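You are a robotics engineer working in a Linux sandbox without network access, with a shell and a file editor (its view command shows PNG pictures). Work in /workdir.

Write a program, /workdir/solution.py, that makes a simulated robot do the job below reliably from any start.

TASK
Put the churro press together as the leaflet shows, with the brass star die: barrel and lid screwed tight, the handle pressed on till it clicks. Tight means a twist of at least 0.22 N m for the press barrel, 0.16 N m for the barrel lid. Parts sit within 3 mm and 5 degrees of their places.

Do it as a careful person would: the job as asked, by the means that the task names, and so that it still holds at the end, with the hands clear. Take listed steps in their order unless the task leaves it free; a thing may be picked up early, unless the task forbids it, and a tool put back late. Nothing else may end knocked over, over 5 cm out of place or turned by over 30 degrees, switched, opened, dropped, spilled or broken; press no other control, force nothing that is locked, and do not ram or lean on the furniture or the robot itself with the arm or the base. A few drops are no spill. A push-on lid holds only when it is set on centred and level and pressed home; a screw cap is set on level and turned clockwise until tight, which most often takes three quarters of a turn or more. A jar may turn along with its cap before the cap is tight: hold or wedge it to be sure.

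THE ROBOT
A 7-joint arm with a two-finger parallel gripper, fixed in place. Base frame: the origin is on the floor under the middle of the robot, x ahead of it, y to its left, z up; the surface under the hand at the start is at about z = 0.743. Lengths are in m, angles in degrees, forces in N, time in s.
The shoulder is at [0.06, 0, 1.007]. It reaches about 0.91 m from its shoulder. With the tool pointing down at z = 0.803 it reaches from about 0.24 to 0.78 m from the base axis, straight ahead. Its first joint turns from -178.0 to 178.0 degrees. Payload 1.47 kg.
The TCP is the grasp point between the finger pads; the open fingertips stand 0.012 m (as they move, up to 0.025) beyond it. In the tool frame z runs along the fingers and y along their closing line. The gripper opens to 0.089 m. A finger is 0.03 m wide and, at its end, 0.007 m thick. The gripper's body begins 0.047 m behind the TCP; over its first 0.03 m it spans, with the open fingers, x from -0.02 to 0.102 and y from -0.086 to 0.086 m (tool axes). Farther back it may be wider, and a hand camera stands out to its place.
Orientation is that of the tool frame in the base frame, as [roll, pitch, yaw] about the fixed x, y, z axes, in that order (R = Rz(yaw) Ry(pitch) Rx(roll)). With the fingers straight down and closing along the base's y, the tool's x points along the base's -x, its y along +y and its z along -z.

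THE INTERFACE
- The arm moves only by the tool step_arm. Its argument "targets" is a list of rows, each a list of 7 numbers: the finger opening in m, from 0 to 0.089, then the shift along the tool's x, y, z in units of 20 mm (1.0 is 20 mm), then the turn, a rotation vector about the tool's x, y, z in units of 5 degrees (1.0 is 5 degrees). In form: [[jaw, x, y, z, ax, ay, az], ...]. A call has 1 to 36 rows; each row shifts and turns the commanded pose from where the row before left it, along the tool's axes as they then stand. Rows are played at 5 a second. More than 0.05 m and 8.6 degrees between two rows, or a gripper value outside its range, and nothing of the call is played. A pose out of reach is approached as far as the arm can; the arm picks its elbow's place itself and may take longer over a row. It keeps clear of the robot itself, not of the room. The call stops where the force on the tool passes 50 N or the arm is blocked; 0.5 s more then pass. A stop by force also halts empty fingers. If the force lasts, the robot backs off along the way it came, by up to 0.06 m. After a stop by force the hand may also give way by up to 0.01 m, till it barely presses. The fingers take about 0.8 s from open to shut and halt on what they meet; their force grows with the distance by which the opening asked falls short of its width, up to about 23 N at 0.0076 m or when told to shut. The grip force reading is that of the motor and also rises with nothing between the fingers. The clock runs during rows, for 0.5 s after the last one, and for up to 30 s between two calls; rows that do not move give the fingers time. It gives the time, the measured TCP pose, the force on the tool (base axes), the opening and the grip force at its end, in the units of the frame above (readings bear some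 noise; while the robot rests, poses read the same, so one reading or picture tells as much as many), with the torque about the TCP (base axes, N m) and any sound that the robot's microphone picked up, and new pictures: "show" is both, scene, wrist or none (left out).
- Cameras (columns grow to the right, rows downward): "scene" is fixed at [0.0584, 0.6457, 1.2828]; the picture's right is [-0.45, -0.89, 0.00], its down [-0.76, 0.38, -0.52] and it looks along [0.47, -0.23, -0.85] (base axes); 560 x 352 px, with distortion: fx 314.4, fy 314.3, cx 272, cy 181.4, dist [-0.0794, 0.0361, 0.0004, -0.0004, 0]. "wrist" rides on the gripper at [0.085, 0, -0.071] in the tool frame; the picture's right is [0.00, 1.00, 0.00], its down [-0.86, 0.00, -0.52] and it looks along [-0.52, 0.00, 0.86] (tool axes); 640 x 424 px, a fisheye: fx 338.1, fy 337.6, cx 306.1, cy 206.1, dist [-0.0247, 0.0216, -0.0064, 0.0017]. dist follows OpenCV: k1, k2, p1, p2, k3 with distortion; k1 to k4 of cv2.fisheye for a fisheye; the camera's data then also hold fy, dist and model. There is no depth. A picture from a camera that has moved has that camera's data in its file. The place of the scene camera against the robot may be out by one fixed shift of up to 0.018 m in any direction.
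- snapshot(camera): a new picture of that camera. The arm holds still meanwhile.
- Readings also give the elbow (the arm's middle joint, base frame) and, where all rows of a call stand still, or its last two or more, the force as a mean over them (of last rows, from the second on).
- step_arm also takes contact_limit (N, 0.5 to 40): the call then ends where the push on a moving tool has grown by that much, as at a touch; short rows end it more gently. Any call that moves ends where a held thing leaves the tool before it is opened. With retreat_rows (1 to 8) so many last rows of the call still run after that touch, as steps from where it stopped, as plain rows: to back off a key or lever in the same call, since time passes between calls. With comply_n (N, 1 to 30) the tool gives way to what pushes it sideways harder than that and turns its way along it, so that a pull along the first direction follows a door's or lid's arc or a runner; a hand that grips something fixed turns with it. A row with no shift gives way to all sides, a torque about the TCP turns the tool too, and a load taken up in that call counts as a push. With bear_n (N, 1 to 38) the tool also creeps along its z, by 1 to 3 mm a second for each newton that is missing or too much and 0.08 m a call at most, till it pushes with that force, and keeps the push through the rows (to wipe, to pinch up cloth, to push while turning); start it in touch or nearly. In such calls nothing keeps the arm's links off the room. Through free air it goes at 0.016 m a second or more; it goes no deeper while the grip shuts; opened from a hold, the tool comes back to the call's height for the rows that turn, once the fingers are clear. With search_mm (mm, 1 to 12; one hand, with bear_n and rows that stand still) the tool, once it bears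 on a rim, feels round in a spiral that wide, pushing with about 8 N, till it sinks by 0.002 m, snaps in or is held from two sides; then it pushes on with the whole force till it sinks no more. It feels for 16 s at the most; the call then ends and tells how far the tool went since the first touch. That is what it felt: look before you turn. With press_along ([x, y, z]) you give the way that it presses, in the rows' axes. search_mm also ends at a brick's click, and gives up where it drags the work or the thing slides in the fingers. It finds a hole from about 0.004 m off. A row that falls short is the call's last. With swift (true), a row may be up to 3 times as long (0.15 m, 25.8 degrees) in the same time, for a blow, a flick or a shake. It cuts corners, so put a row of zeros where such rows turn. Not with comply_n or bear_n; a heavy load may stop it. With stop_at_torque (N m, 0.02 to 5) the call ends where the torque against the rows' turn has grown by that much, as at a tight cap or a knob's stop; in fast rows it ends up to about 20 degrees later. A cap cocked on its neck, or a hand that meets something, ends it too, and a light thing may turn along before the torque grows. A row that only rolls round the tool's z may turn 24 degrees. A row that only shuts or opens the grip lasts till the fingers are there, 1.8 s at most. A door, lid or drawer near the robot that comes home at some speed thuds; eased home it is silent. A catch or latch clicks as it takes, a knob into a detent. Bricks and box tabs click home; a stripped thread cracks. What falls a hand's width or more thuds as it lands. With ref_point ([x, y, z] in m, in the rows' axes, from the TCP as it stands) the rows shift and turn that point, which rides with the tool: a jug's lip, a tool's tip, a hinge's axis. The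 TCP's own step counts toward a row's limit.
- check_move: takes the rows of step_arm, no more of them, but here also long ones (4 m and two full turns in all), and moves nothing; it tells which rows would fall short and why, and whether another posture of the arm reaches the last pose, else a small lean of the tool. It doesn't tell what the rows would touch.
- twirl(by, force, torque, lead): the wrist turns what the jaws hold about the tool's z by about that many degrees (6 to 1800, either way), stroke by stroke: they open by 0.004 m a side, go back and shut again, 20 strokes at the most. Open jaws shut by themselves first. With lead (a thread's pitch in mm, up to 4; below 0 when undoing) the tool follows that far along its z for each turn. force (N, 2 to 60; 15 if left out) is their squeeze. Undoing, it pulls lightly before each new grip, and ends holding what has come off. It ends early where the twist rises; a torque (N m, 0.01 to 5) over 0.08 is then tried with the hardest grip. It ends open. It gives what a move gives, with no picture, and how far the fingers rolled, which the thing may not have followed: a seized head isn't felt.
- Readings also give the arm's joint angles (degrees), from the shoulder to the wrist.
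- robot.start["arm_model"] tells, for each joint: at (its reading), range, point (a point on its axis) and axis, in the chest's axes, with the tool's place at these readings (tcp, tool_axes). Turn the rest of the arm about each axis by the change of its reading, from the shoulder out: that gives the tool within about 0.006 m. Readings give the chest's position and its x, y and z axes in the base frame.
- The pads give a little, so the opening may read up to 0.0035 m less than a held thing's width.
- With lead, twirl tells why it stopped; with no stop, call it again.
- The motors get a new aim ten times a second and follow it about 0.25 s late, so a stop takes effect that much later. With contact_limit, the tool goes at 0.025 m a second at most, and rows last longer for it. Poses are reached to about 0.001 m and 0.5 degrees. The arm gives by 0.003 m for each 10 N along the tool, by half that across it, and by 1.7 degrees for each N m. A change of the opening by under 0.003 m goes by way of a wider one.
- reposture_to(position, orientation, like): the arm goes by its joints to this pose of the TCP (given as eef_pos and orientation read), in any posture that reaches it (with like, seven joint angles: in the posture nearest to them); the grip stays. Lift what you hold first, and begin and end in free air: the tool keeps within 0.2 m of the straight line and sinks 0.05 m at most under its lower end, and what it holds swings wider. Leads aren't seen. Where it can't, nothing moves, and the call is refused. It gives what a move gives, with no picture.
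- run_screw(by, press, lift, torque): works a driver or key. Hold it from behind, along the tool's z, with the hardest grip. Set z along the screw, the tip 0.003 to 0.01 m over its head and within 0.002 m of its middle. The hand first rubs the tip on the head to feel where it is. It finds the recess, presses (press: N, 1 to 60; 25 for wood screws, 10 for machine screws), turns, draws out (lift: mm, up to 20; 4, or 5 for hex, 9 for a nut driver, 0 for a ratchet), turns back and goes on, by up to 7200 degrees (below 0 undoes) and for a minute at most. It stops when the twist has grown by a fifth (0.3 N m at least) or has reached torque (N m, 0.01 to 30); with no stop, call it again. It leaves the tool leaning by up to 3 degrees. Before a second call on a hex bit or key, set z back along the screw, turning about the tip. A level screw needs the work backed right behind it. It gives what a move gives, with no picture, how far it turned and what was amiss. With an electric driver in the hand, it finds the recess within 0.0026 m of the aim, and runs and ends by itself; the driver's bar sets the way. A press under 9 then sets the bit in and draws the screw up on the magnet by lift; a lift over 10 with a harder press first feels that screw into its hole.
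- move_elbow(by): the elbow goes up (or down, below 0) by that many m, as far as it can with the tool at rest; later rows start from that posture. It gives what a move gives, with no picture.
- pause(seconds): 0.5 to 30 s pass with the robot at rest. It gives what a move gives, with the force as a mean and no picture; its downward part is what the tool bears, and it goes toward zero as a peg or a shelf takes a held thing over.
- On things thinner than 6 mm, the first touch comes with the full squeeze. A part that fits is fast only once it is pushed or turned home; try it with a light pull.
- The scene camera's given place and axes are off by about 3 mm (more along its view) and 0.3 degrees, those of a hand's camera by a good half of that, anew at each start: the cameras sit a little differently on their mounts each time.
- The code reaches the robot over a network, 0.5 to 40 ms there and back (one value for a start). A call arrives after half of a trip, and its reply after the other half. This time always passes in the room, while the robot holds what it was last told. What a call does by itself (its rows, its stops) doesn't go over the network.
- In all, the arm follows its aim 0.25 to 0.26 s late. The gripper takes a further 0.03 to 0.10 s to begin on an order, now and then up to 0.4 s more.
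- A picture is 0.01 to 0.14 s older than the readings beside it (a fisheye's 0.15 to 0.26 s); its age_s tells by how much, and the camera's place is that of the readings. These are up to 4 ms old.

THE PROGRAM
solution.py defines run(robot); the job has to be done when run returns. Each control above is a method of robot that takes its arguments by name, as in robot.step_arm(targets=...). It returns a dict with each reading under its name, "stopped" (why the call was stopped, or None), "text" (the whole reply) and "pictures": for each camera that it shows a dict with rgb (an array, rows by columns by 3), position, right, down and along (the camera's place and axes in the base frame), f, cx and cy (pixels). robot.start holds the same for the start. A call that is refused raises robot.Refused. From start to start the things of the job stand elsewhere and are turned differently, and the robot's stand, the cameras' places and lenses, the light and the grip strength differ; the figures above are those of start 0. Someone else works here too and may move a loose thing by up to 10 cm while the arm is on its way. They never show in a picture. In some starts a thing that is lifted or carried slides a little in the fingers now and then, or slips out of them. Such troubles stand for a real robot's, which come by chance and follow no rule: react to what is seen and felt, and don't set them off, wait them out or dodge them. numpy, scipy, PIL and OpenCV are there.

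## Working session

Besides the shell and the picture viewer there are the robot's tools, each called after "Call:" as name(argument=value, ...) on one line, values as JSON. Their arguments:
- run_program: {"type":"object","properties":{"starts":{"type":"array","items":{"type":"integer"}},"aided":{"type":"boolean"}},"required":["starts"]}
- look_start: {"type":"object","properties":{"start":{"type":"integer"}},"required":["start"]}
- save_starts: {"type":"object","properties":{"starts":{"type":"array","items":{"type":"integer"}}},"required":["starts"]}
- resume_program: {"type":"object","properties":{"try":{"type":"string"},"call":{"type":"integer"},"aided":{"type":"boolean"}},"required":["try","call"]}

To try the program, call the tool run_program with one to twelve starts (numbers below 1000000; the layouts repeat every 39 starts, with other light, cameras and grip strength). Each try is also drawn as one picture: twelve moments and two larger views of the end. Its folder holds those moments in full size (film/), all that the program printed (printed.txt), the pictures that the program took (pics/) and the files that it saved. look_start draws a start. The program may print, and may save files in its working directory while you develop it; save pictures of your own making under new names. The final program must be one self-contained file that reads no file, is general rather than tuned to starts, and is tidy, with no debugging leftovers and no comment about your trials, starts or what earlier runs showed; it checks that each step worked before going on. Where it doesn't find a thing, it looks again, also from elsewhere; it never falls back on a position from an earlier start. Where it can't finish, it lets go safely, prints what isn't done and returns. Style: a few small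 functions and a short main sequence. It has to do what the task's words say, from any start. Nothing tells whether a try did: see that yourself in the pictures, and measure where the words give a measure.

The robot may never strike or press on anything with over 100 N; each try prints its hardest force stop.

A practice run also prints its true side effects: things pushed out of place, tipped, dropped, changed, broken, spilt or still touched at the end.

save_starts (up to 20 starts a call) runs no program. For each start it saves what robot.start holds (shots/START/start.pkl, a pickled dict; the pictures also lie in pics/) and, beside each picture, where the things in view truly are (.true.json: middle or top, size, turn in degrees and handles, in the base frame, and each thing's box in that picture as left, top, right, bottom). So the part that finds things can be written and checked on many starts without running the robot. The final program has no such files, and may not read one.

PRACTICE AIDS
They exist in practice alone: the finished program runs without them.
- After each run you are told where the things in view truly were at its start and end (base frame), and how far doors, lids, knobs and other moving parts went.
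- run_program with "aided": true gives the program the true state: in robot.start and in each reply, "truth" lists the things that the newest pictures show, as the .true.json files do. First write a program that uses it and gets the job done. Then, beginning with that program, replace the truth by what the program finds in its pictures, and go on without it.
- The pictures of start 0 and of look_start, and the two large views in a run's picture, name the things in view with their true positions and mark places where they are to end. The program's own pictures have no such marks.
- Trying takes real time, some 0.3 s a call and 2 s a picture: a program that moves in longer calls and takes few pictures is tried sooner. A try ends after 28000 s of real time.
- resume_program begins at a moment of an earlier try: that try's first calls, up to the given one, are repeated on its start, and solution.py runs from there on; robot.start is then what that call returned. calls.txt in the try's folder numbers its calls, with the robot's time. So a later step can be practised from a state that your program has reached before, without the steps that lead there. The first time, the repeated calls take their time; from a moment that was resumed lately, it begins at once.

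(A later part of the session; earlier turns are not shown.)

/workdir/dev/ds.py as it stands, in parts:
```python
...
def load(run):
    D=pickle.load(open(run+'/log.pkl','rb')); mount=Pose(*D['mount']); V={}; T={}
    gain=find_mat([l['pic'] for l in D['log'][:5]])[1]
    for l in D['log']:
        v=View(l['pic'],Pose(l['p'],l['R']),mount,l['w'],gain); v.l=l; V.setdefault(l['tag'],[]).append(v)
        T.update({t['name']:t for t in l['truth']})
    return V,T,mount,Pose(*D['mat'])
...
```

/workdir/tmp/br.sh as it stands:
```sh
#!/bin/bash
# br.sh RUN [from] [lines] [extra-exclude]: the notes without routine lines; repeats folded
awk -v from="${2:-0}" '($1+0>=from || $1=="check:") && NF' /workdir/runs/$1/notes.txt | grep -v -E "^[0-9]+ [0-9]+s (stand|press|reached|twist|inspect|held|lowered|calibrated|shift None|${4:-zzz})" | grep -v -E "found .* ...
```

View /workdir/tmp/o.png

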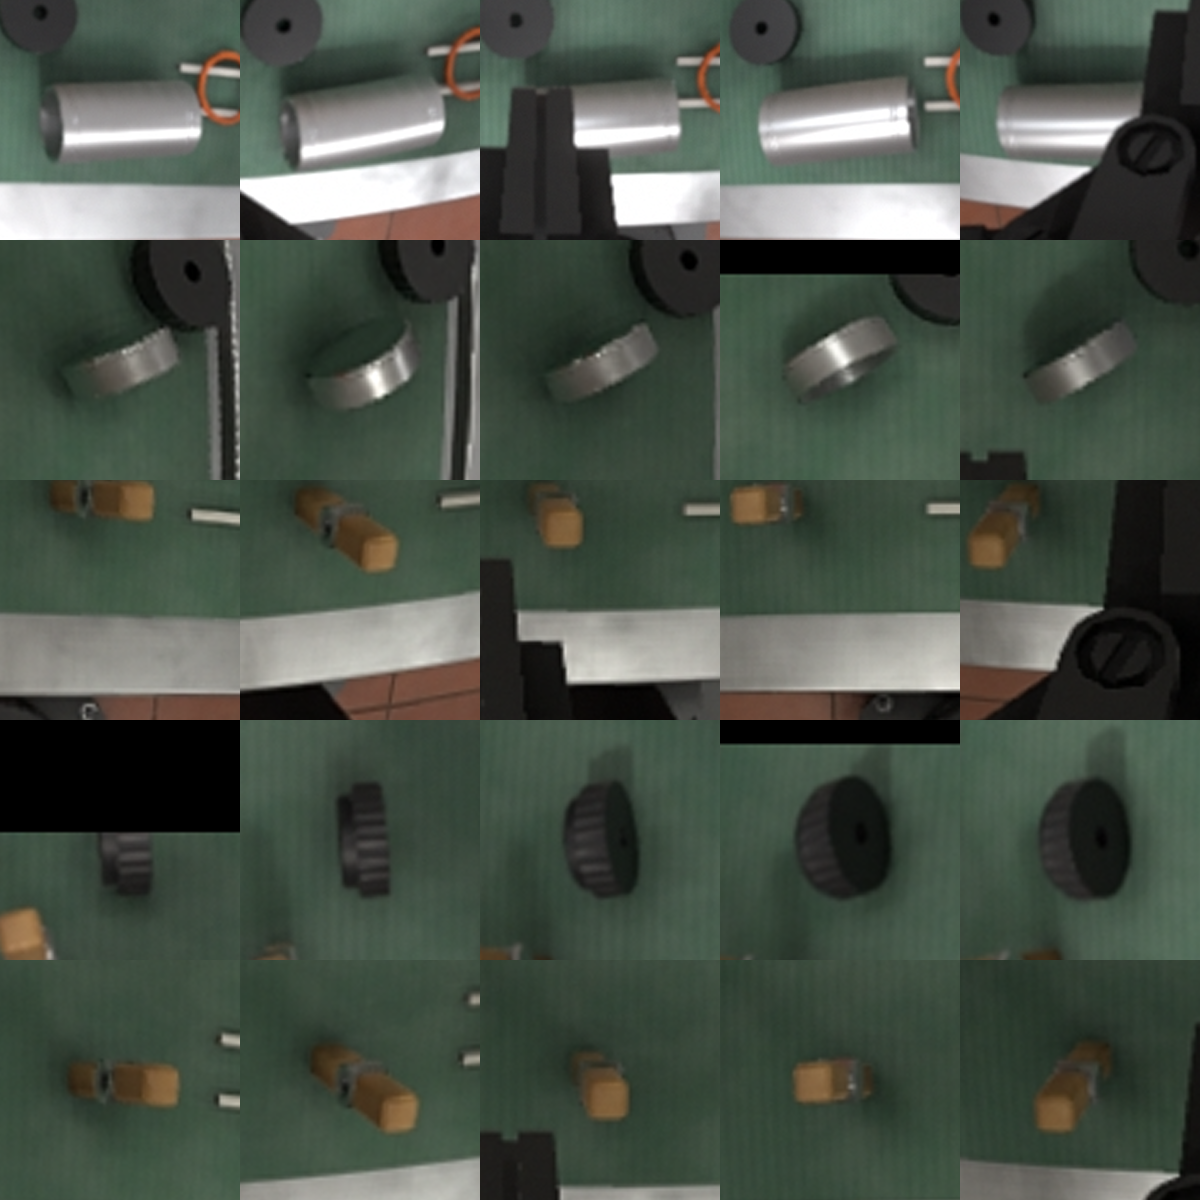

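```bash
cd /workdir; tmp/br.sh 023_start4 17 300 'gripped|twirled' | grep -E "die|TROUBLE|SAB|ELBOW|SHORT|barred" | head -34| cut -c1-130; python - <<'E'
import pickle
L=pickle.load(open('runs/023_start4/log.pkl','rb')); p=None
for l in L:
    for t in l['truth'] or []:
        if t['name']=='wooden handle' and t['yaw']!=p: p=t['yaw']; print(l['call'],t['centre'],p)
E
```

```text
32 SABOTAGE star die 90
48 located star die 0.6055 [0.1642 0.4463 0.7506 t65.1 y-135.0] err(-0.0 0.0 0.3) T t66 y-161.0
48 plan star die 1012 67
48 rescue star die 8.3 53
53 located star die 0.288 [0.1643 0.4462 0.7507 t65.3 y-135.0] err(-0.0 -0.1 0.4) T t66 y-161.0
67 located star die 0.5439 [0.1635 0.4485 0.7514 t66.3 y-135.0] err(0.7 0.6 -0.2) T t66 y-163.0
67 plan star die 1011 67
67 rescue star die 9.4 68
72 located star die 0.3489 [0.1634 0.4483 0.7521 t66.7 y-135.1] err(0.5 0.4 0.4) T t66 y-163.0
93 located star die 0.6631 [0.1631 0.4490 0.7514 t66.5 y-135.1] err(0.1 0.3 0.8) T t66 y-160.0
93 plan star die 1014 68
93 rescue star die 10.6 38
98 located star die 0.5705 [0.1626 0.4484 0.7512 t64.9 y-135.0] err(-0.3 -0.1 1.0) T t66 y-160.0
119 located star die 0.617 [0.1642 0.4520 0.7514 t66.0 y-135.2] err(0.1 0.5 -0.1) T t66 y-163.0
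119 plan star die 1013 60
119 rescue star die 11.5 53
124 located star die 0.4368 [0.1639 0.4519 0.7523 t67.2 y-135.5] err(-0.1 0.3 0.5) T t66 y-163.0
135 TROUBLE sab the star die could not be picked up
142 ELBOW [-56.0, -27.5, 111.5, 91.3, 21.2, 50.8, 9.9]
153 found star die 0.4009 [0.1657 0.4532 0.7522 t66.3 y-135.3] err(0.1 0.1 1.6) T t66 y-157.0
153 SABOTAGE star die 180
156 ELBOW [-22.7, -9.2, 96.9, 121.4, 10.8, 58.1, 38.7]
168 located star die 0.5878 [0.1653 0.4528 0.7510 t66.2 y-135.3] err(-0.3 -0.3 0.5) T t66 y-157.0
168 plan star die 1015 68
168 rescue star die 23.5 82
173 located star die 0.3705 [0.1653 0.4528 0.7511 t66.1 y-135.3] err(-0.3 -0.3 0.5) T t66 y-157.0
192 located star die 0.5729 [0.1646 0.4532 0.7515 t66.2 y-135.3] err(-0.2 0.2 0.9) T t66 y-158.0
192 plan star die 1017 68
192 rescue star die 42.2 98
197 located star die 0.4288 [0.1646 0.4531 0.7514 t66.1 y-135.3] err(-0.1 0.2 0.9) T t66 y-158.0
218 located star die 0.5514 [0.1628 0.4523 0.7516 t66.1 y-135.3] err(0.2 0.2 1.1) T t66 y-157.0
218 plan star die 1020 68
218 rescue star die 44.4 82
221 TROUBLE sab a move fell short: row 4: contact
4 [0.429, 0.189, 0.753] 105.0
794 [0.365, 0.411, 0.99] 138.0
810 [0.364, 0.411, 0.948] 139.0
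1164 [0.365, 0.412, 0.948] 148.0
```

```bash
cd /workdir && ls && cat build.sh && wc -l src/* && cat src/a1_head.py src/a2_shapes.py src/a3_parts.py
```

```text
build.sh
dev
pics
runs
shots
solution.py
src
start0
tmp
#!/bin/bash
cd /workdir
if [ "$1" = final ]; then cat src/*.py | grep -v '^ *note(' > solution.py; elif [ "$1" = sab ]; then cat src/*.py dev/wrap.py dev/sab.py > solution.py; else cat src/*.py dev/wrap.py > solution.py; fi
python -c "import ast;ast.parse(open('/workdir/solution.py').read())" && wc -l solution.py
  139 src/a1_head.py
   93 src/a2_shapes.py
  103 src/a3_parts.py
  114 src/b_arm.py
  150 src/c_view.py
  125 src/d_survey.py
  312 src/e_plan.py
  431 src/f_act.py
 1467 total
"""Puts the churro press together: seal, star die, barrel, plunger, lid, handle and drip dish."""
from contextlib import suppress
from dataclasses import dataclass, replace
from functools import partial
from itertools import product

import cv2
import numpy as np
from scipy import ndimage
from scipy.spatial.transform import Rotation

UP = np.array([0.0, 0.0, 1.0])
SHOULDER = np.array([0.06, 0.0, 1.007])
TABLE = 0.743
OPEN = 0.089


class Trouble(Exception):
    """A step did not go as planned."""


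# ---------------------------------------------------------------- geometry

def unit(v):
    return v / (np.linalg.norm(v, axis=-1, keepdims=True) + 1e-12)


def level(angle):
    """Horizontal unit vector(s) at an angle (degrees) from the base's x."""
    a = np.radians(angle)
    return np.stack([np.cos(a), np.sin(a), np.zeros_like(a)], -1)


def heading(v):
    return np.degrees(np.arctan2(v[..., 1], v[..., 0]))


def wrap(angle):
    return (angle + 180) % 360 - 180


def angle_between(a, b):
    return np.degrees(np.arccos(np.clip(np.sum(a * b, -1), -1, 1)))


def turn(vector):
    """Rotation matrix of a rotation vector in degrees."""
    return Rotation.from_rotvec(vector, degrees=True).as_matrix()


def swing(a, b):
    """The shortest rotation that takes direction a to direction b."""
    return turn(unit(np.cross(a, b)) * angle_between(a, b)[..., None])


def hand_axes(yaw, along=-UP):
    """Tool axes with the camera side toward yaw, then leant so that the fingers point along."""
    return swing(-UP, along) @ turn(np.multiply.outer(yaw, UP)) @ np.diag([1.0, -1.0, -1.0])


def hand_yaw(R):
    return heading((swing(R[:, 2], -UP) @ R)[:, 0])


def fingertip(width):
    """How far the fingertips stand beyond the TCP at an opening."""
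    return np.sqrt(0.055 ** 2 - (0.035465 - (OPEN - width) / 2) ** 2) - 0.030039


@dataclass
class Pose:
    p: np.ndarray
    R: np.ndarray

    @property
    def axis(self):
        return self.R[..., 2]

    def __matmul__(self, other):
        return Pose(self.p + (self.R @ other.p[..., None])[..., 0], self.R @ other.R)

    def __getitem__(self, index):
        return Pose(self.p[index], self.R[index])

    def inverse(self):
        back = np.swapaxes(self.R, -1, -2)
        return Pose(-(back @ self.p[..., None])[..., 0], back)

    def shifted(self, by):
        return Pose(self.p + by, self.R)

    def carry(self, points):
        """Points of this frame in the base frame."""
        return points @ np.swapaxes(self.R, -1, -2) + self.p[..., None, :]

    def local(self, points):
        return (points - self.p) @ self.R


def stack(poses):
    return Pose(np.array([pose.p for pose in poses]), np.array([pose.R for pose in poses]))


def backed(hand, by):
    return hand.shifted(-by * hand.axis)


def posture(hand):
    """With the elbow up: the wrist centre, the forearm's direction and the last joint's angle."""
    z = hand.axis
    forearm = unit(unit((hand.p - SHOULDER) * [1, 1, 0]) - 0.6 * UP)
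    for _ in range(3):
        offset = unit(forearm - z * np.sum(forearm * z, -1, keepdims=True))
        offset = offset * np.copysign(1, np.sum(np.cross(z, offset) * np.cross(hand.p - SHOULDER, UP), -1))[..., None]
        wrist = hand.p - 0.247 * z - 0.076 * offset
        span = np.linalg.norm(wrist - SHOULDER, axis=-1)
        bend = np.arccos(np.clip((span ** 2 + 0.351 ** 2 - 0.298 ** 2) / (2 * span * 0.351), -1, 1))
        slope = np.arcsin((wrist[..., 2] - SHOULDER[2]) / span) - bend - 0.22
        forearm = level(heading(wrist - SHOULDER)) * np.cos(slope)[..., None] + UP * np.sin(slope)[..., None]
    x = hand.R[..., 0]
    roll = np.degrees(np.arctan2(np.sum(np.cross(offset, x) * z, -1), np.sum(offset * x, -1)))
    return wrist, forearm, roll


def stretch(hand):
    """How far the arm would have to stretch past its comfortable range; below 0: fold past it."""
    arm = posture(hand)[0] - SHOULDER
    return (np.linalg.norm(arm, axis=-1) - 0.63).clip(0) - (0.14 - np.hypot(arm[..., 0], arm[..., 1])).clip(0)


def reachable(hand):
    return (np.abs(stretch(hand)) < 0.01) & (np.abs(posture(hand)[2]) < 150)


def within_reach(hand):
    """The pose, drawn toward a comfortable distance from the robot."""
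    for _ in range(4):
        hand = hand.shifted(-stretch(hand) * level(heading(hand.p - SHOULDER)))
    return hand


# ---------------------------------------------------------------- shapes

class Solid:
    """A box, or with a bore given, a tube about z."""

    def __init__(self, low, high, bore=None):
        self.centre, self.half = np.add(high, low) / 2, np.subtract(high, low) / 2
        self.bore = bore

    def raised(self, by):
        return Solid(self.centre - self.half + by * UP, self.centre + self.half + by * UP, self.bore)

    def distance(self, points):
        q = np.abs(points - self.centre)
        if self.bore is None:
            q = q - self.half
        else:
            rho = np.hypot(q[..., 0], q[..., 1])
            wall = np.maximum(rho - self.half[0], self.bore - rho if self.bore else -1)
            q = np.stack([wall, q[..., 2] - self.half[2]], -1)
        return np.linalg.norm(np.maximum(q, 0), axis=-1) + np.minimum(q.max(-1), 0)

    def edges(self, eye, gap):
        """Points, about gap apart, and tangents of the rims and outlines seen from eye."""
        def line(a, b):
            count = int(np.linalg.norm(b - a) / gap) + 1
            return a + np.outer((np.arange(count) + 0.5) / count, b - a), np.tile(unit(b - a), (count, 1))

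        def rim(radius, z):
            angles = np.linspace(0, 360, int(6.3 * radius / gap) + 6, endpoint=False)
            return radius * level(angles) + z * UP, level(angles + 90)

        radius, _, z = self.half
        if self.bore is None:
            corners = np.array(np.meshgrid(*[[-1, 1]] * 3)).reshape(3, -1).T
            found = [line(a * self.half, b * self.half) for a in corners for b in corners
                     if (a != b).sum() == 1 and a.sum() < b.sum()]
        else:
            toward = eye - self.centre
            spread = np.degrees(np.arccos(min(1.0, radius / (np.hypot(*toward[:2]) + 1e-9))))
            sides = radius * level(heading(toward) + np.array([-spread, spread]))
            found = [rim(r, h) for r in (radius, self.bore) if r for h in (-z, z)]
            found += [line(side - z * UP, side + z * UP) for side in sides if spread]
        return np.vstack([f[0] for f in found]) + self.centre, np.vstack([f[1] for f in found])


def tube(radius, low, high, bore=0.0, x=0.0, y=0.0):
    return Solid((x - radius, y - radius, low), (x + radius, y + radius, high), bore)


def distance(solids, points):
    return np.min([solid.distance(points) for solid in solids], 0)


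def outline(solids, eye, gap, hidden=lambda points: 1.0):
    """The edges of a body that neither it nor others (hidden: distance to them) cover."""
    points, tangents = (np.vstack(v) for v in zip(*(solid.edges(eye, gap) for solid in solids)))
    rays = points[:, None] + unit(eye - points)[:, None] * np.geomspace(0.0004, 0.16, 60)[:, None]
    seen = distance(solids, rays).min(1) > -0.0001
    seen &= np.broadcast_to(hidden(rays[:, 15:]), rays[:, 15:, 0].shape).min(1) > 0
    return points[seen], tangents[seen]


def nearest(things, points):
    """Distance of points from the nearest of the things, each a part with its pose."""
    gaps = np.ones(points.shape[:-1])
    for part, pose in things:
        local = pose.local(points)
        near = (np.abs(local[..., :2]).max(-1) < 0.14) & (local[..., 2] < part.height + 0.04)
        gaps[near] = np.minimum(gaps[near], distance(part.solids, local[near]))
    return gaps


def fingers(width, slack=0.0):
    """The fingers and their links in the tool frame, tips first; slack: how much wider each may open."""
    y, z, out = width / 2, fingertip(width), width / 2 + slack
    boxes = [(0.015, y, out + 0.007, z - 0.02, z), (0.015, y, out + 0.013, z - 0.045, z - 0.018),
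             (0.016, y, out + 0.026, z - 0.07, z - 0.045), (0.018, y / 2, out * 0.6 + 0.058, -0.08, z - 0.068)]
    return [Solid((-x, min(side * a, side * b), low), (x, max(side * a, side * b), high))
            for x, a, b, low, high in boxes for side in (-1, 1)]


HAND_BODY = [Solid((-0.026, -0.05, -0.09), (0.026, 0.05, -0.05)),
             Solid((-0.038, -0.05, -0.15), (0.038, 0.05, -0.09)),
             Solid((-0.054, -0.018, -0.12), (-0.038, 0.018, -0.075)),
             Solid((0.07, -0.022, -0.105), (0.106, 0.022, -0.056)),
             tube(0.046, -0.2, -0.15), tube(0.046, -0.28, -0.24)]


def wire(solids, gap):
    return np.vstack([solid.edges(solid.centre, gap)[0] for solid in solids])


# ---------------------------------------------------------------- the parts

# Colours as ranges of log(red / green), log(green / blue) and brightness, with the mat as reference.
MAT_RGB = np.array([75.0, 98.0, 83.5])
GREEN = (-0.36, -0.12), (0.07, 0.24), (15, 170)
STEEL = (-0.09, 0.08), (-0.07, 0.07), (78, 400)
WHITE = (-0.04, 0.07), (0.02, 0.11), (85, 400)
BLACK = (-0.07, 0.08), (-0.07, 0.07), (15, 100)
WOOD = (0.14, 0.38), (0.22, 0.52), (45, 220)
RED = (0.15, 1.4), (-0.1, 0.2), (25, 220)
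ORANGE = (0.36, 1.1), (0.26, 1.1), (40, 220)
BRASS = (0.0, 0.8), (0.5, 2.0), (25, 300)


def ring(radius, z, count=12):
    return radius * level(np.arange(count) * 360 / count) + z * UP


def resting(height=0.0, tilt=0.0, roll=0.0):
    """A way to lie on the mat: the height of the origin, and the turns from upright about y and x."""
    return Pose(height * UP, turn([0, tilt, 0]) @ turn([roll, 0, 0]))


@dataclass(eq=False)
class Part:
    """A part in its own frame: origin in the middle of its underside, z up its axis."""
    name: str
    solids: list
    colour: tuple
    spots: np.ndarray               # where that colour shows from above
    rests: tuple = (resting(),)     # ways in which it is laid out
    falls: tuple = ()               # further ways to lie after a fall
    period: float = 0               # turn about z that brings it back onto itself; 0 if round
    width: float = 0.0              # between the fingers
    grip: float = 0.0               # height on the axis where the fingers hold it
    depth: float = 0.0              # how far the fingertips go past that height
    regrip: tuple = ()              # another width and height, for standing it up again
    mouth: float = 0.0              # height of the origin over the mat where it first meets the press
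    seat: float = 0.0               # that height in the finished press
    give: float = 0.002             # how far over its seat it may be let go
    least: float = 0.2              # a fit to the pictures below this is some other thing
    wobble: float = 2.5             # a tilt that pictures do not tell from upright
    torque: float = 0.0             # for a thread: the twist that it is tightened to

    @property
    def height(self):
        return max(solid.centre[2] + solid.half[2] for solid in self.solids)

    @property
    def yaws(self):
        """Turns about z after which it looks the same."""
        return np.arange(0.0, 360, self.period or 10)

    @property
    def landing(self):
        """Height of the origin once it is put on, before any screwing."""
        return self.seat + (THREAD_LENGTH if self.torque else 0.0)


THREAD_LENGTH, THREAD_PITCH = 0.006, 0.003

# The stand's frame: origin on the mat under the neck, x along the bridge, -y toward the front.
PLATE_TOP = 0.010
NECK = Part('neck', [tube(0.024, 0.054, 0.066, bore=0.0147), tube(0.0147, 0.054, 0.0643, bore=0.0137)],
            RED, ring(0.04, PLATE_TOP), width=0.048, grip=0.06, depth=0.005)
STAND = Part('stand', NECK.solids + [
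    Solid((-0.068, -0.095, 0.002), (0.068, 0.045, PLATE_TOP)),
    Solid((-0.064, -0.0116, 0.048), (0.064, 0.0116, 0.0535)), tube(0.034, 0.049, 0.0537, bore=0.0137),
    *(tube(0.0068, PLATE_TOP, 0.048, x=x) for x in (-0.055, 0.055)),
    *(tube(0.0039, 0.0535, 0.0545, x=x) for x in (-0.055, 0.055))],
    RED, ring(0.06, PLATE_TOP, 24) - [0, 0.025, 0], period=360)

SEAL = Part('seal', [tube(0.0295, 0.0008, 0.0039, bore=0.0248)], ORANGE, ring(0.0272, 0.003),
            rests=(resting(), resting(0.004), resting(0.008)),
            width=0.059, grip=0.002, depth=0.003, mouth=0.066, seat=0.054, give=0.006)
DIE = Part('star die', [tube(0.0125, 0.001, 0.024), tube(0.0228, 0.0245, 0.031)], BRASS,
           np.vstack([ring(0.016, 0.029, 8), ring(0.005, 0.012, 4)]),
           rests=(resting(), resting(0.009, 66)), falls=(resting(0.031, 180),), regrip=(0.025, 0.013),
           width=0.046, grip=0.028, depth=0.006, mouth=0.066, seat=0.042, give=0.012)
BARREL = Part('barrel', [tube(0.028, 0.0005, 0.1096, bore=0.0245)], STEEL, ring(0.0262, 0.1096),
              falls=(resting(0.028, 90),), regrip=(0.056, 0.075),
              width=0.056, grip=0.097, depth=0.015, mouth=0.074, seat=0.058, torque=0.33)
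PLUNGER = Part('plunger', [tube(0.024, 0.002, 0.015), tube(0.0049, 0.015, 0.1305)], WHITE, ring(0.016, 0.012),
               falls=(resting(0.026, 99.4),), regrip=(0.010, 0.06),
               width=0.010, grip=0.122, depth=0.012, mouth=0.168, seat=0.074, give=0.008)
LID = Part('lid', [tube(0.024, 0.001, 0.01), tube(0.0287, 0.01, 0.0232, bore=0.0051)], BLACK, ring(0.018, 0.019),
           falls=(resting(0.0232, 180), resting(0.0287, 90)), regrip=(0.058, 0.014),
           width=0.058, grip=0.0165, depth=0.0065, mouth=0.206, seat=0.1605, torque=0.27)
HANDLE = Part('handle', [tube(0.0098, 0, 0.0207), Solid((-0.0475, -0.0086, 0.002), (0.0475, 0.0086, 0.0167))],
              WOOD, np.array([(x, 0, 0.012) for x in (-0.04, -0.03, -0.02, 0.02, 0.03, 0.04)]), period=180,
              falls=(resting(0.0207, 180), resting(0.0098, 0, 90), resting(0.0475, 90)),
              width=0.022, grip=0.0105, depth=0.0075, mouth=0.206, seat=0.1945, wobble=10)
DISH = Part('drip dish', [tube(0.029, 0, 0.017, bore=0.026), tube(0.026, 0, 0.0035)], STEEL,
            np.vstack([ring(0.0275, 0.017), ring(0.01, 0.004)]), falls=(resting(0.017, 180), resting(0.029, 90)),
            width=0.058, grip=0.0095, depth=0.0055, mouth=0.012, seat=0.012, give=0.003, least=0.33)
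PARTS = [SEAL, DIE, BARREL, PLUNGER, LID, HANDLE, DISH]


def with_parts(base, parts):
    """The stand and the parts in their places on it, as one body."""
    return replace(base, solids=base.solids + [solid.raised(part.seat) for part in parts for solid in part.solids])
```

```bash
cd /workdir && cat src/b_arm.py src/c_view.py
```

```text
# ---------------------------------------------------------------- the arm

class Arm:
    """Moves the hand to poses in the base frame and keeps the newest readings."""

    def __init__(self, robot):
        self.robot, self.jaw, self.gain, self.sounds = robot, OPEN, np.ones(3), []
        self.calibrated = False
        self.read(robot.start)
        self.mount = self.pose.inverse() @ camera_pose(robot.start['pictures']['wrist'])

    def read(self, reply):
        R = Rotation.from_euler('xyz', reply['orientation'], degrees=True).as_matrix()
        self.pose = Pose(np.array(reply['eef_pos'], float), R)
        self.width, self.joints = reply['width'], reply['joint angles']
        self.force, self.torque = np.array(reply['wrist_force']), np.array(reply['ft_torque'])
        self.stopped = reply['stopped']
        self.sounds += [str(reply['heard'])] if reply.get('heard') else []
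        return not self.stopped

    @property
    def holding(self):
        return self.jaw == 0 and self.width > 0.004

    def path(self, goals, step=0.04, twist=8.0):
        """Poses through the goals; the hand turns the way that keeps its last joint in range."""
        poses, first = [], self.pose
        free_yaw = heading(first.p - SHOULDER) - self.joints[6]
        yaw = free_yaw + wrap(hand_yaw(first.R) - free_yaw)
        for goal, step in zip(goals, np.broadcast_to(step, len(goals))):
            first_yaw, free_yaw = yaw, heading(goal.p - SHOULDER) - posture(goal)[2]
            yaw += wrap(hand_yaw(goal.R) - yaw)
            if abs(yaw - free_yaw) > 180 and abs(yaw - first_yaw) > 20:
                yaw = free_yaw + wrap(yaw - free_yaw)
            angle = 1.1 * np.hypot(yaw - first_yaw, angle_between(first.axis, goal.axis))
            count = int(max(np.linalg.norm(goal.p - first.p) / step, angle / twist)) + 1
            for t in np.arange(1, count + 1) / count:
                R = hand_axes(first_yaw + t * (yaw - first_yaw), unit(first.axis + t * (goal.axis - first.axis)))
                poses.append(Pose(first.p + t * (goal.p - first.p), R))
            first = goal
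        return poses

    def rows(self, goals, step, twist):
        poses = stack([self.pose, *self.path(goals, step, twist)])
        steps = poses[:-1].inverse() @ poses[1:]
        spins = Rotation.from_matrix(steps.R).as_rotvec(degrees=True)
        return np.column_stack([np.full(len(spins), self.jaw), steps.p / 0.02, spins / 5]).tolist()

    def can_follow(self, goals):
        return not self.robot.check_move(targets=self.rows(goals, 0.15, 24)[:36])['stopped']

    def move(self, *goals, step=0.04, twist=8.0, **options):
        """True if the hand got to the last goal without a stop."""
        rows = self.rows(goals, step, twist)
        rows += [[self.jaw] + [0.0] * 6] * (len(rows) > 3 and not options)
        return all(self.read(self.robot.step_arm(targets=rows[first:first + 36], **options))
                   for first in range(0, len(rows), 36))

    def go(self, *goals, **options):
        if not self.move(*goals, **options) or np.linalg.norm(goals[-1].p - self.pose.p) > 0.015:
            raise Trouble(f'a move fell short: {self.stopped}')

    def lift_elbow(self):
        if abs(np.prod(np.sin(np.radians(self.joints[1:3])))) > 0.35:
            self.read(self.robot.move_elbow(by=0.3))

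    def unwind(self):
        """Brings the elbow back over the arm if it has swung far aside; the hand has to be high and clear."""
        if abs(self.joints[2]) > 60:
            bearing = heading(self.pose.p - SHOULDER)
            self.read(self.robot.reposture_to(
                position=[*(SHOULDER + 0.35 * level(bearing))[:2], 1.15], orientation=[180.0, 0.0, float(bearing)],
                like=[float(bearing), -15.0, 0.0, 100.0, 0.0, 95.0, 0.0]))

    def settle(self, goal, point=(0, 0, 0)):
        """Moves to a near goal and trims away what the joints' friction leaves at a point of the tool."""
        self.go(goal, step=0.02, twist=5)
        for _ in range(7):
            error = goal.p - self.pose.p + (goal.R - self.pose.R) @ point
            spin = Rotation.from_matrix(goal.R @ self.pose.R.T).as_rotvec(degrees=True)
            if np.linalg.norm(error * [1, 1, 0.6]) < 0.0003 and np.linalg.norm(spin) < 0.5:
                break
            R = turn(0.6 * spin * (np.linalg.norm(spin) > 0.3)) @ self.pose.R
            self.go(Pose(self.pose.p + 0.6 * error - (R - self.pose.R) @ point, R))

    def feel(self, by, limit=4.0, step=0.003):
        """Moves slowly until the hand meets something; True if it did."""
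        return not self.move(self.pose.shifted(by), step=step, contact_limit=limit)

    def still(self, count=1, **options):
        return self.read(self.robot.step_arm(targets=[[self.jaw] + [0.0] * 6] * count, **options))

    def twist(self, count=4):
        """The mean torque about the vertical over so many readings."""
        total = 0.0
        for _ in range(count):
            self.still()
            total += self.torque[2] / count
        return total

    def grip(self, width):
        self.jaw = float(min(width, OPEN))
        self.still()

    def twirl(self, **how):
        self.read(self.robot.twirl(**how))
        self.jaw = float(min(self.width, OPEN))

    def look(self):
        self.still()
        picture = self.robot.snapshot(camera='wrist')['pictures']['wrist']
        return View(picture, self.pose, self.mount, self.width, self.gain)


# ---------------------------------------------------------------- pictures

def camera_pose(picture):
    axes = np.array([picture['right'], picture['down'], picture['along']], float).T
    return Pose(np.array(picture['position'], float), Rotation.from_matrix(axes).as_matrix())


def project(picture, points):
    """Pixels of points given in the camera's frame."""
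    x, y, z = np.moveaxis(points, -1, 0)
    k, off_axis = picture['dist'], np.hypot(x, y) + 1e-12
    if picture['model'] == 'fisheye':
        t = np.arctan2(off_axis, z)
        scale = t * np.polyval([k[3], k[2], k[1], k[0], 1], np.minimum(t * t, 1.7)) / off_axis
    else:
        z = np.maximum(z, 1e-3)
        scale = np.polyval([k[1], k[0], 1], np.minimum(off_axis / z, 1.5) ** 2) / z
    return np.stack([picture['f'] * x * scale + picture['cx'], picture['fy'] * y * scale + picture['cy']], -1)


def sample(image, pixels):
    pixels = pixels.astype(np.float32)
    return cv2.remap(image, pixels[..., 0], pixels[..., 1], cv2.INTER_LINEAR)


def has_colour(rgb, colour):
    r, g, b = np.moveaxis(rgb + 6, -1, 0)
    values = np.log(r / g), np.log(g / b), rgb.mean(-1)
    return np.all([(low < v) & (v < high) for v, (low, high) in zip(values, colour)], 0)


class View:
    """A picture of the hand's camera, with the hand's pose at that moment."""

    def __init__(self, picture, hand, mount, width, gain):
        self.picture, self.hand, self.mount = picture, hand, mount
        self.rgb = cv2.GaussianBlur((picture['rgb'] * gain).astype(np.float32), (0, 0), 0.7)
        dx, dy = (cv2.Sobel(self.rgb, -1, *order, scale=1 / 8) for order in ((1, 0), (0, 1)))
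        dim = (self.rgb.mean(-1) + 40) / 140
        self.tensor = np.dstack([(dx * dx).sum(-1), (dx * dy).sum(-1), (dy * dy).sum(-1)]) / dim[..., None]
        self.free = np.zeros(dim.shape, np.float32)
        self.free[3:-48, 3:-3] = 1
        self.free[self.covered(fingers(width), hand, 4)] = 0

    @property
    def camera(self):
        return self.hand @ self.mount

    def pixels(self, points):
        return project(self.picture, self.camera.local(points))

    def covered(self, solids, pose, border):
        """The pixels that the solids cover, with a border of so many more."""
        mask = np.zeros(self.rgb.shape[:2], np.uint8)
        for solid in solids:
            hull = cv2.convexHull(self.pixels(pose.carry(wire([solid], 0.006))).round().astype(np.int32))
            cv2.fillConvexPoly(mask, hull, 1)
            cv2.polylines(mask, [hull], True, 1, 2 * border)
        return mask > 0

    def edge_strength(self, pixels, normals):
        """Contrast across the normals; none where the picture changes along them or the hand is in the way."""
        xx, xy, yy = np.moveaxis(sample(self.tensor, pixels), -1, 0)
        across = xx * normals[..., 0] ** 2 + 2 * xy * normals[..., 0] * normals[..., 1] + yy * normals[..., 1] ** 2
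        return np.sqrt(np.maximum(across - 3 * (xx + yy - across), 0)) * (sample(self.free, pixels) > 0.9)


def colour_share(views, part, poses):
    """For each pose: the share of the part's spots that show its colour."""
    hits = seen = 0
    for view in views:
        pixels = view.pixels(poses.carry(part.spots).reshape(-1, len(part.spots), 3))
        free = sample(view.free, pixels) > 0.9
        hits, seen = hits + (free & has_colour(sample(view.rgb, pixels), part.colour)).sum(1), seen + free.sum(1)
    return hits / np.maximum(seen, 3)


def colour_fit(views, part, pose):
    """How well the part's colour shows on it and ends at its outline."""
    share = colour_share(views, part, pose)[0]
    if part.colour is STEEL:
        return share
    around = [v.rgb[v.covered(part.solids, pose, 7) & ~v.covered(part.solids, pose, 3) & (v.free > 0)] for v in views]
    return share * (1 - has_colour(np.vstack(around + [MAT_RGB]), part.colour).mean())


def edge_matches(view, solids, pose, spread, axes, others):
    """For the body's outline in a view: how each point moves across its edge with the body's pose
    and with the camera's mount, and the offsets and weights of the picture's edges near it."""
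    eye = view.camera.p
    middle = pose.p + pose.axis * np.mean([solid.centre[2] for solid in solids])
    gap = max(0.0025, np.linalg.norm(eye - middle) / 70)
    points, tangents = outline(solids, pose.local(eye), gap, lambda rays: nearest(others, pose.carry(rays)))
    points, tangents = pose.carry(points), tangents @ pose.R.T
    pixels = view.pixels(points)
    free = sample(view.free, pixels[None])[0] > 0.9 if len(points) else []
    if np.sum(free) < 5:
        return np.zeros((0, 12)), np.zeros((0, 6)), np.zeros((0, 6))
    points, tangents, pixels = points[free], tangents[free], pixels[free]
    normals = unit(view.pixels(points + 1e-5 * tangents) - pixels)[:, ::-1] * [1, -1]
    slope = np.stack([((view.pixels(points + d) - pixels) * normals).sum(-1) for d in 1e-5 * np.eye(3)], -1) / 1e-5
    by_body = [slope @ axes, np.radians(np.cross(points - middle, slope)) @ axes]
    by_mount = [-slope @ view.hand.R, -np.radians(np.cross(points - eye, slope)) @ view.hand.R]
    jacobian = np.hstack(by_body + by_mount)
    span = np.clip(2.5 * np.linalg.norm(jacobian * spread, axis=1).max(), 4, 45)
    steps = np.arange(-span, span, 0.5)
    strength = view.edge_strength(pixels[:, None] + steps[:, None] * normals[:, None], normals[:, None])
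    before, peak, after = strength[:, :-2], strength[:, 1:-1], strength[:, 2:]
    weight = np.where((peak > before) & (peak >= after) & (before * after > 0), peak ** 2 / (peak ** 2 + 5 ** 2), 0)
    offset = steps[1:-1] + 0.25 * (before - after) / np.minimum(before - 2 * peak + after, -1e-6)
    best = np.argsort(-weight, 1)[:, :6]
    return jacobian, np.take_along_axis(offset, best, 1), np.take_along_axis(weight, best, 1)


def align(jacobian, offsets, weights, prior, spread, tries):
    """The change that lays most outline points on edges, sought from several first guesses."""
    change = np.random.default_rng(0).normal(size=(tries, 12)) * spread * (np.arange(tries) > 0)[:, None]
    stiffness = np.diag(1 / np.maximum(prior[1], 1e-7) ** 2)
    for blur in (4, 3, 2, 2, 1.4, 1.4, 1, 1, 0.7, 0.7) if tries > 1 else (1, 0.7, 0.7, 0.7):
        miss = offsets - (change @ jacobian.T)[..., None]
        fit = weights * np.exp(-0.5 * (miss / blur) ** 2)
        pick = fit.argmax(-1)[..., None]
        fit, miss = np.take_along_axis(fit, pick, -1)[..., 0], np.take_along_axis(miss, pick, -1)[..., 0]
        weighted = (fit[..., None] * jacobian).transpose(0, 2, 1) / (2 * blur) ** 2
        pull = weighted @ miss[..., None] - stiffness @ (prior[0] + change)[..., None]
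        change = change + np.linalg.solve(weighted @ jacobian + stiffness, pull)[..., 0]
    score = fit.sum(1) - 2 * ((prior[0] + change) ** 2 @ np.diag(stiffness))
    return change[score.argmax()], fit[score.argmax()].mean()


def fit_pose(views, solids, pose, spread, others=(), mount_spread=(0,) * 6, tries=48, axes=np.eye(3)):
    """Fits a body's outline to the views. spread: how far its place (m) and turn (degrees) may be off
    along each of the axes; others: things that may hide it. With mount_spread the camera's mount is
    corrected too. Gives the pose and the share of the outline that lies on edges."""
    spread, moved, quality = np.array([*spread, *mount_spread], float), np.zeros(12), 0.0
    for scale, count in ((1, tries), (0.3, tries // 4), (0.05, 1)):
        found = [edge_matches(view, solids, pose, scale * spread, axes, others) for view in views]
        jacobian, offsets, weights = (np.vstack(v) for v in zip(*found))
        if len(jacobian) < 12:
            return pose, 0.0
        change, quality = align(jacobian, offsets, weights, (moved, spread), scale * spread, max(count, 1))
        moved += change
        arm = pose.axis * np.mean([solid.centre[2] for solid in solids])
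        spin = turn(axes @ change[3:6])
        pose = Pose(pose.p + arm + axes @ change[:3] - spin @ arm, spin @ pose.R)
        mount = views[0].mount
        mount.p, mount.R = mount.p + change[6:9], turn(change[9:]) @ mount.R
    return pose, quality
```

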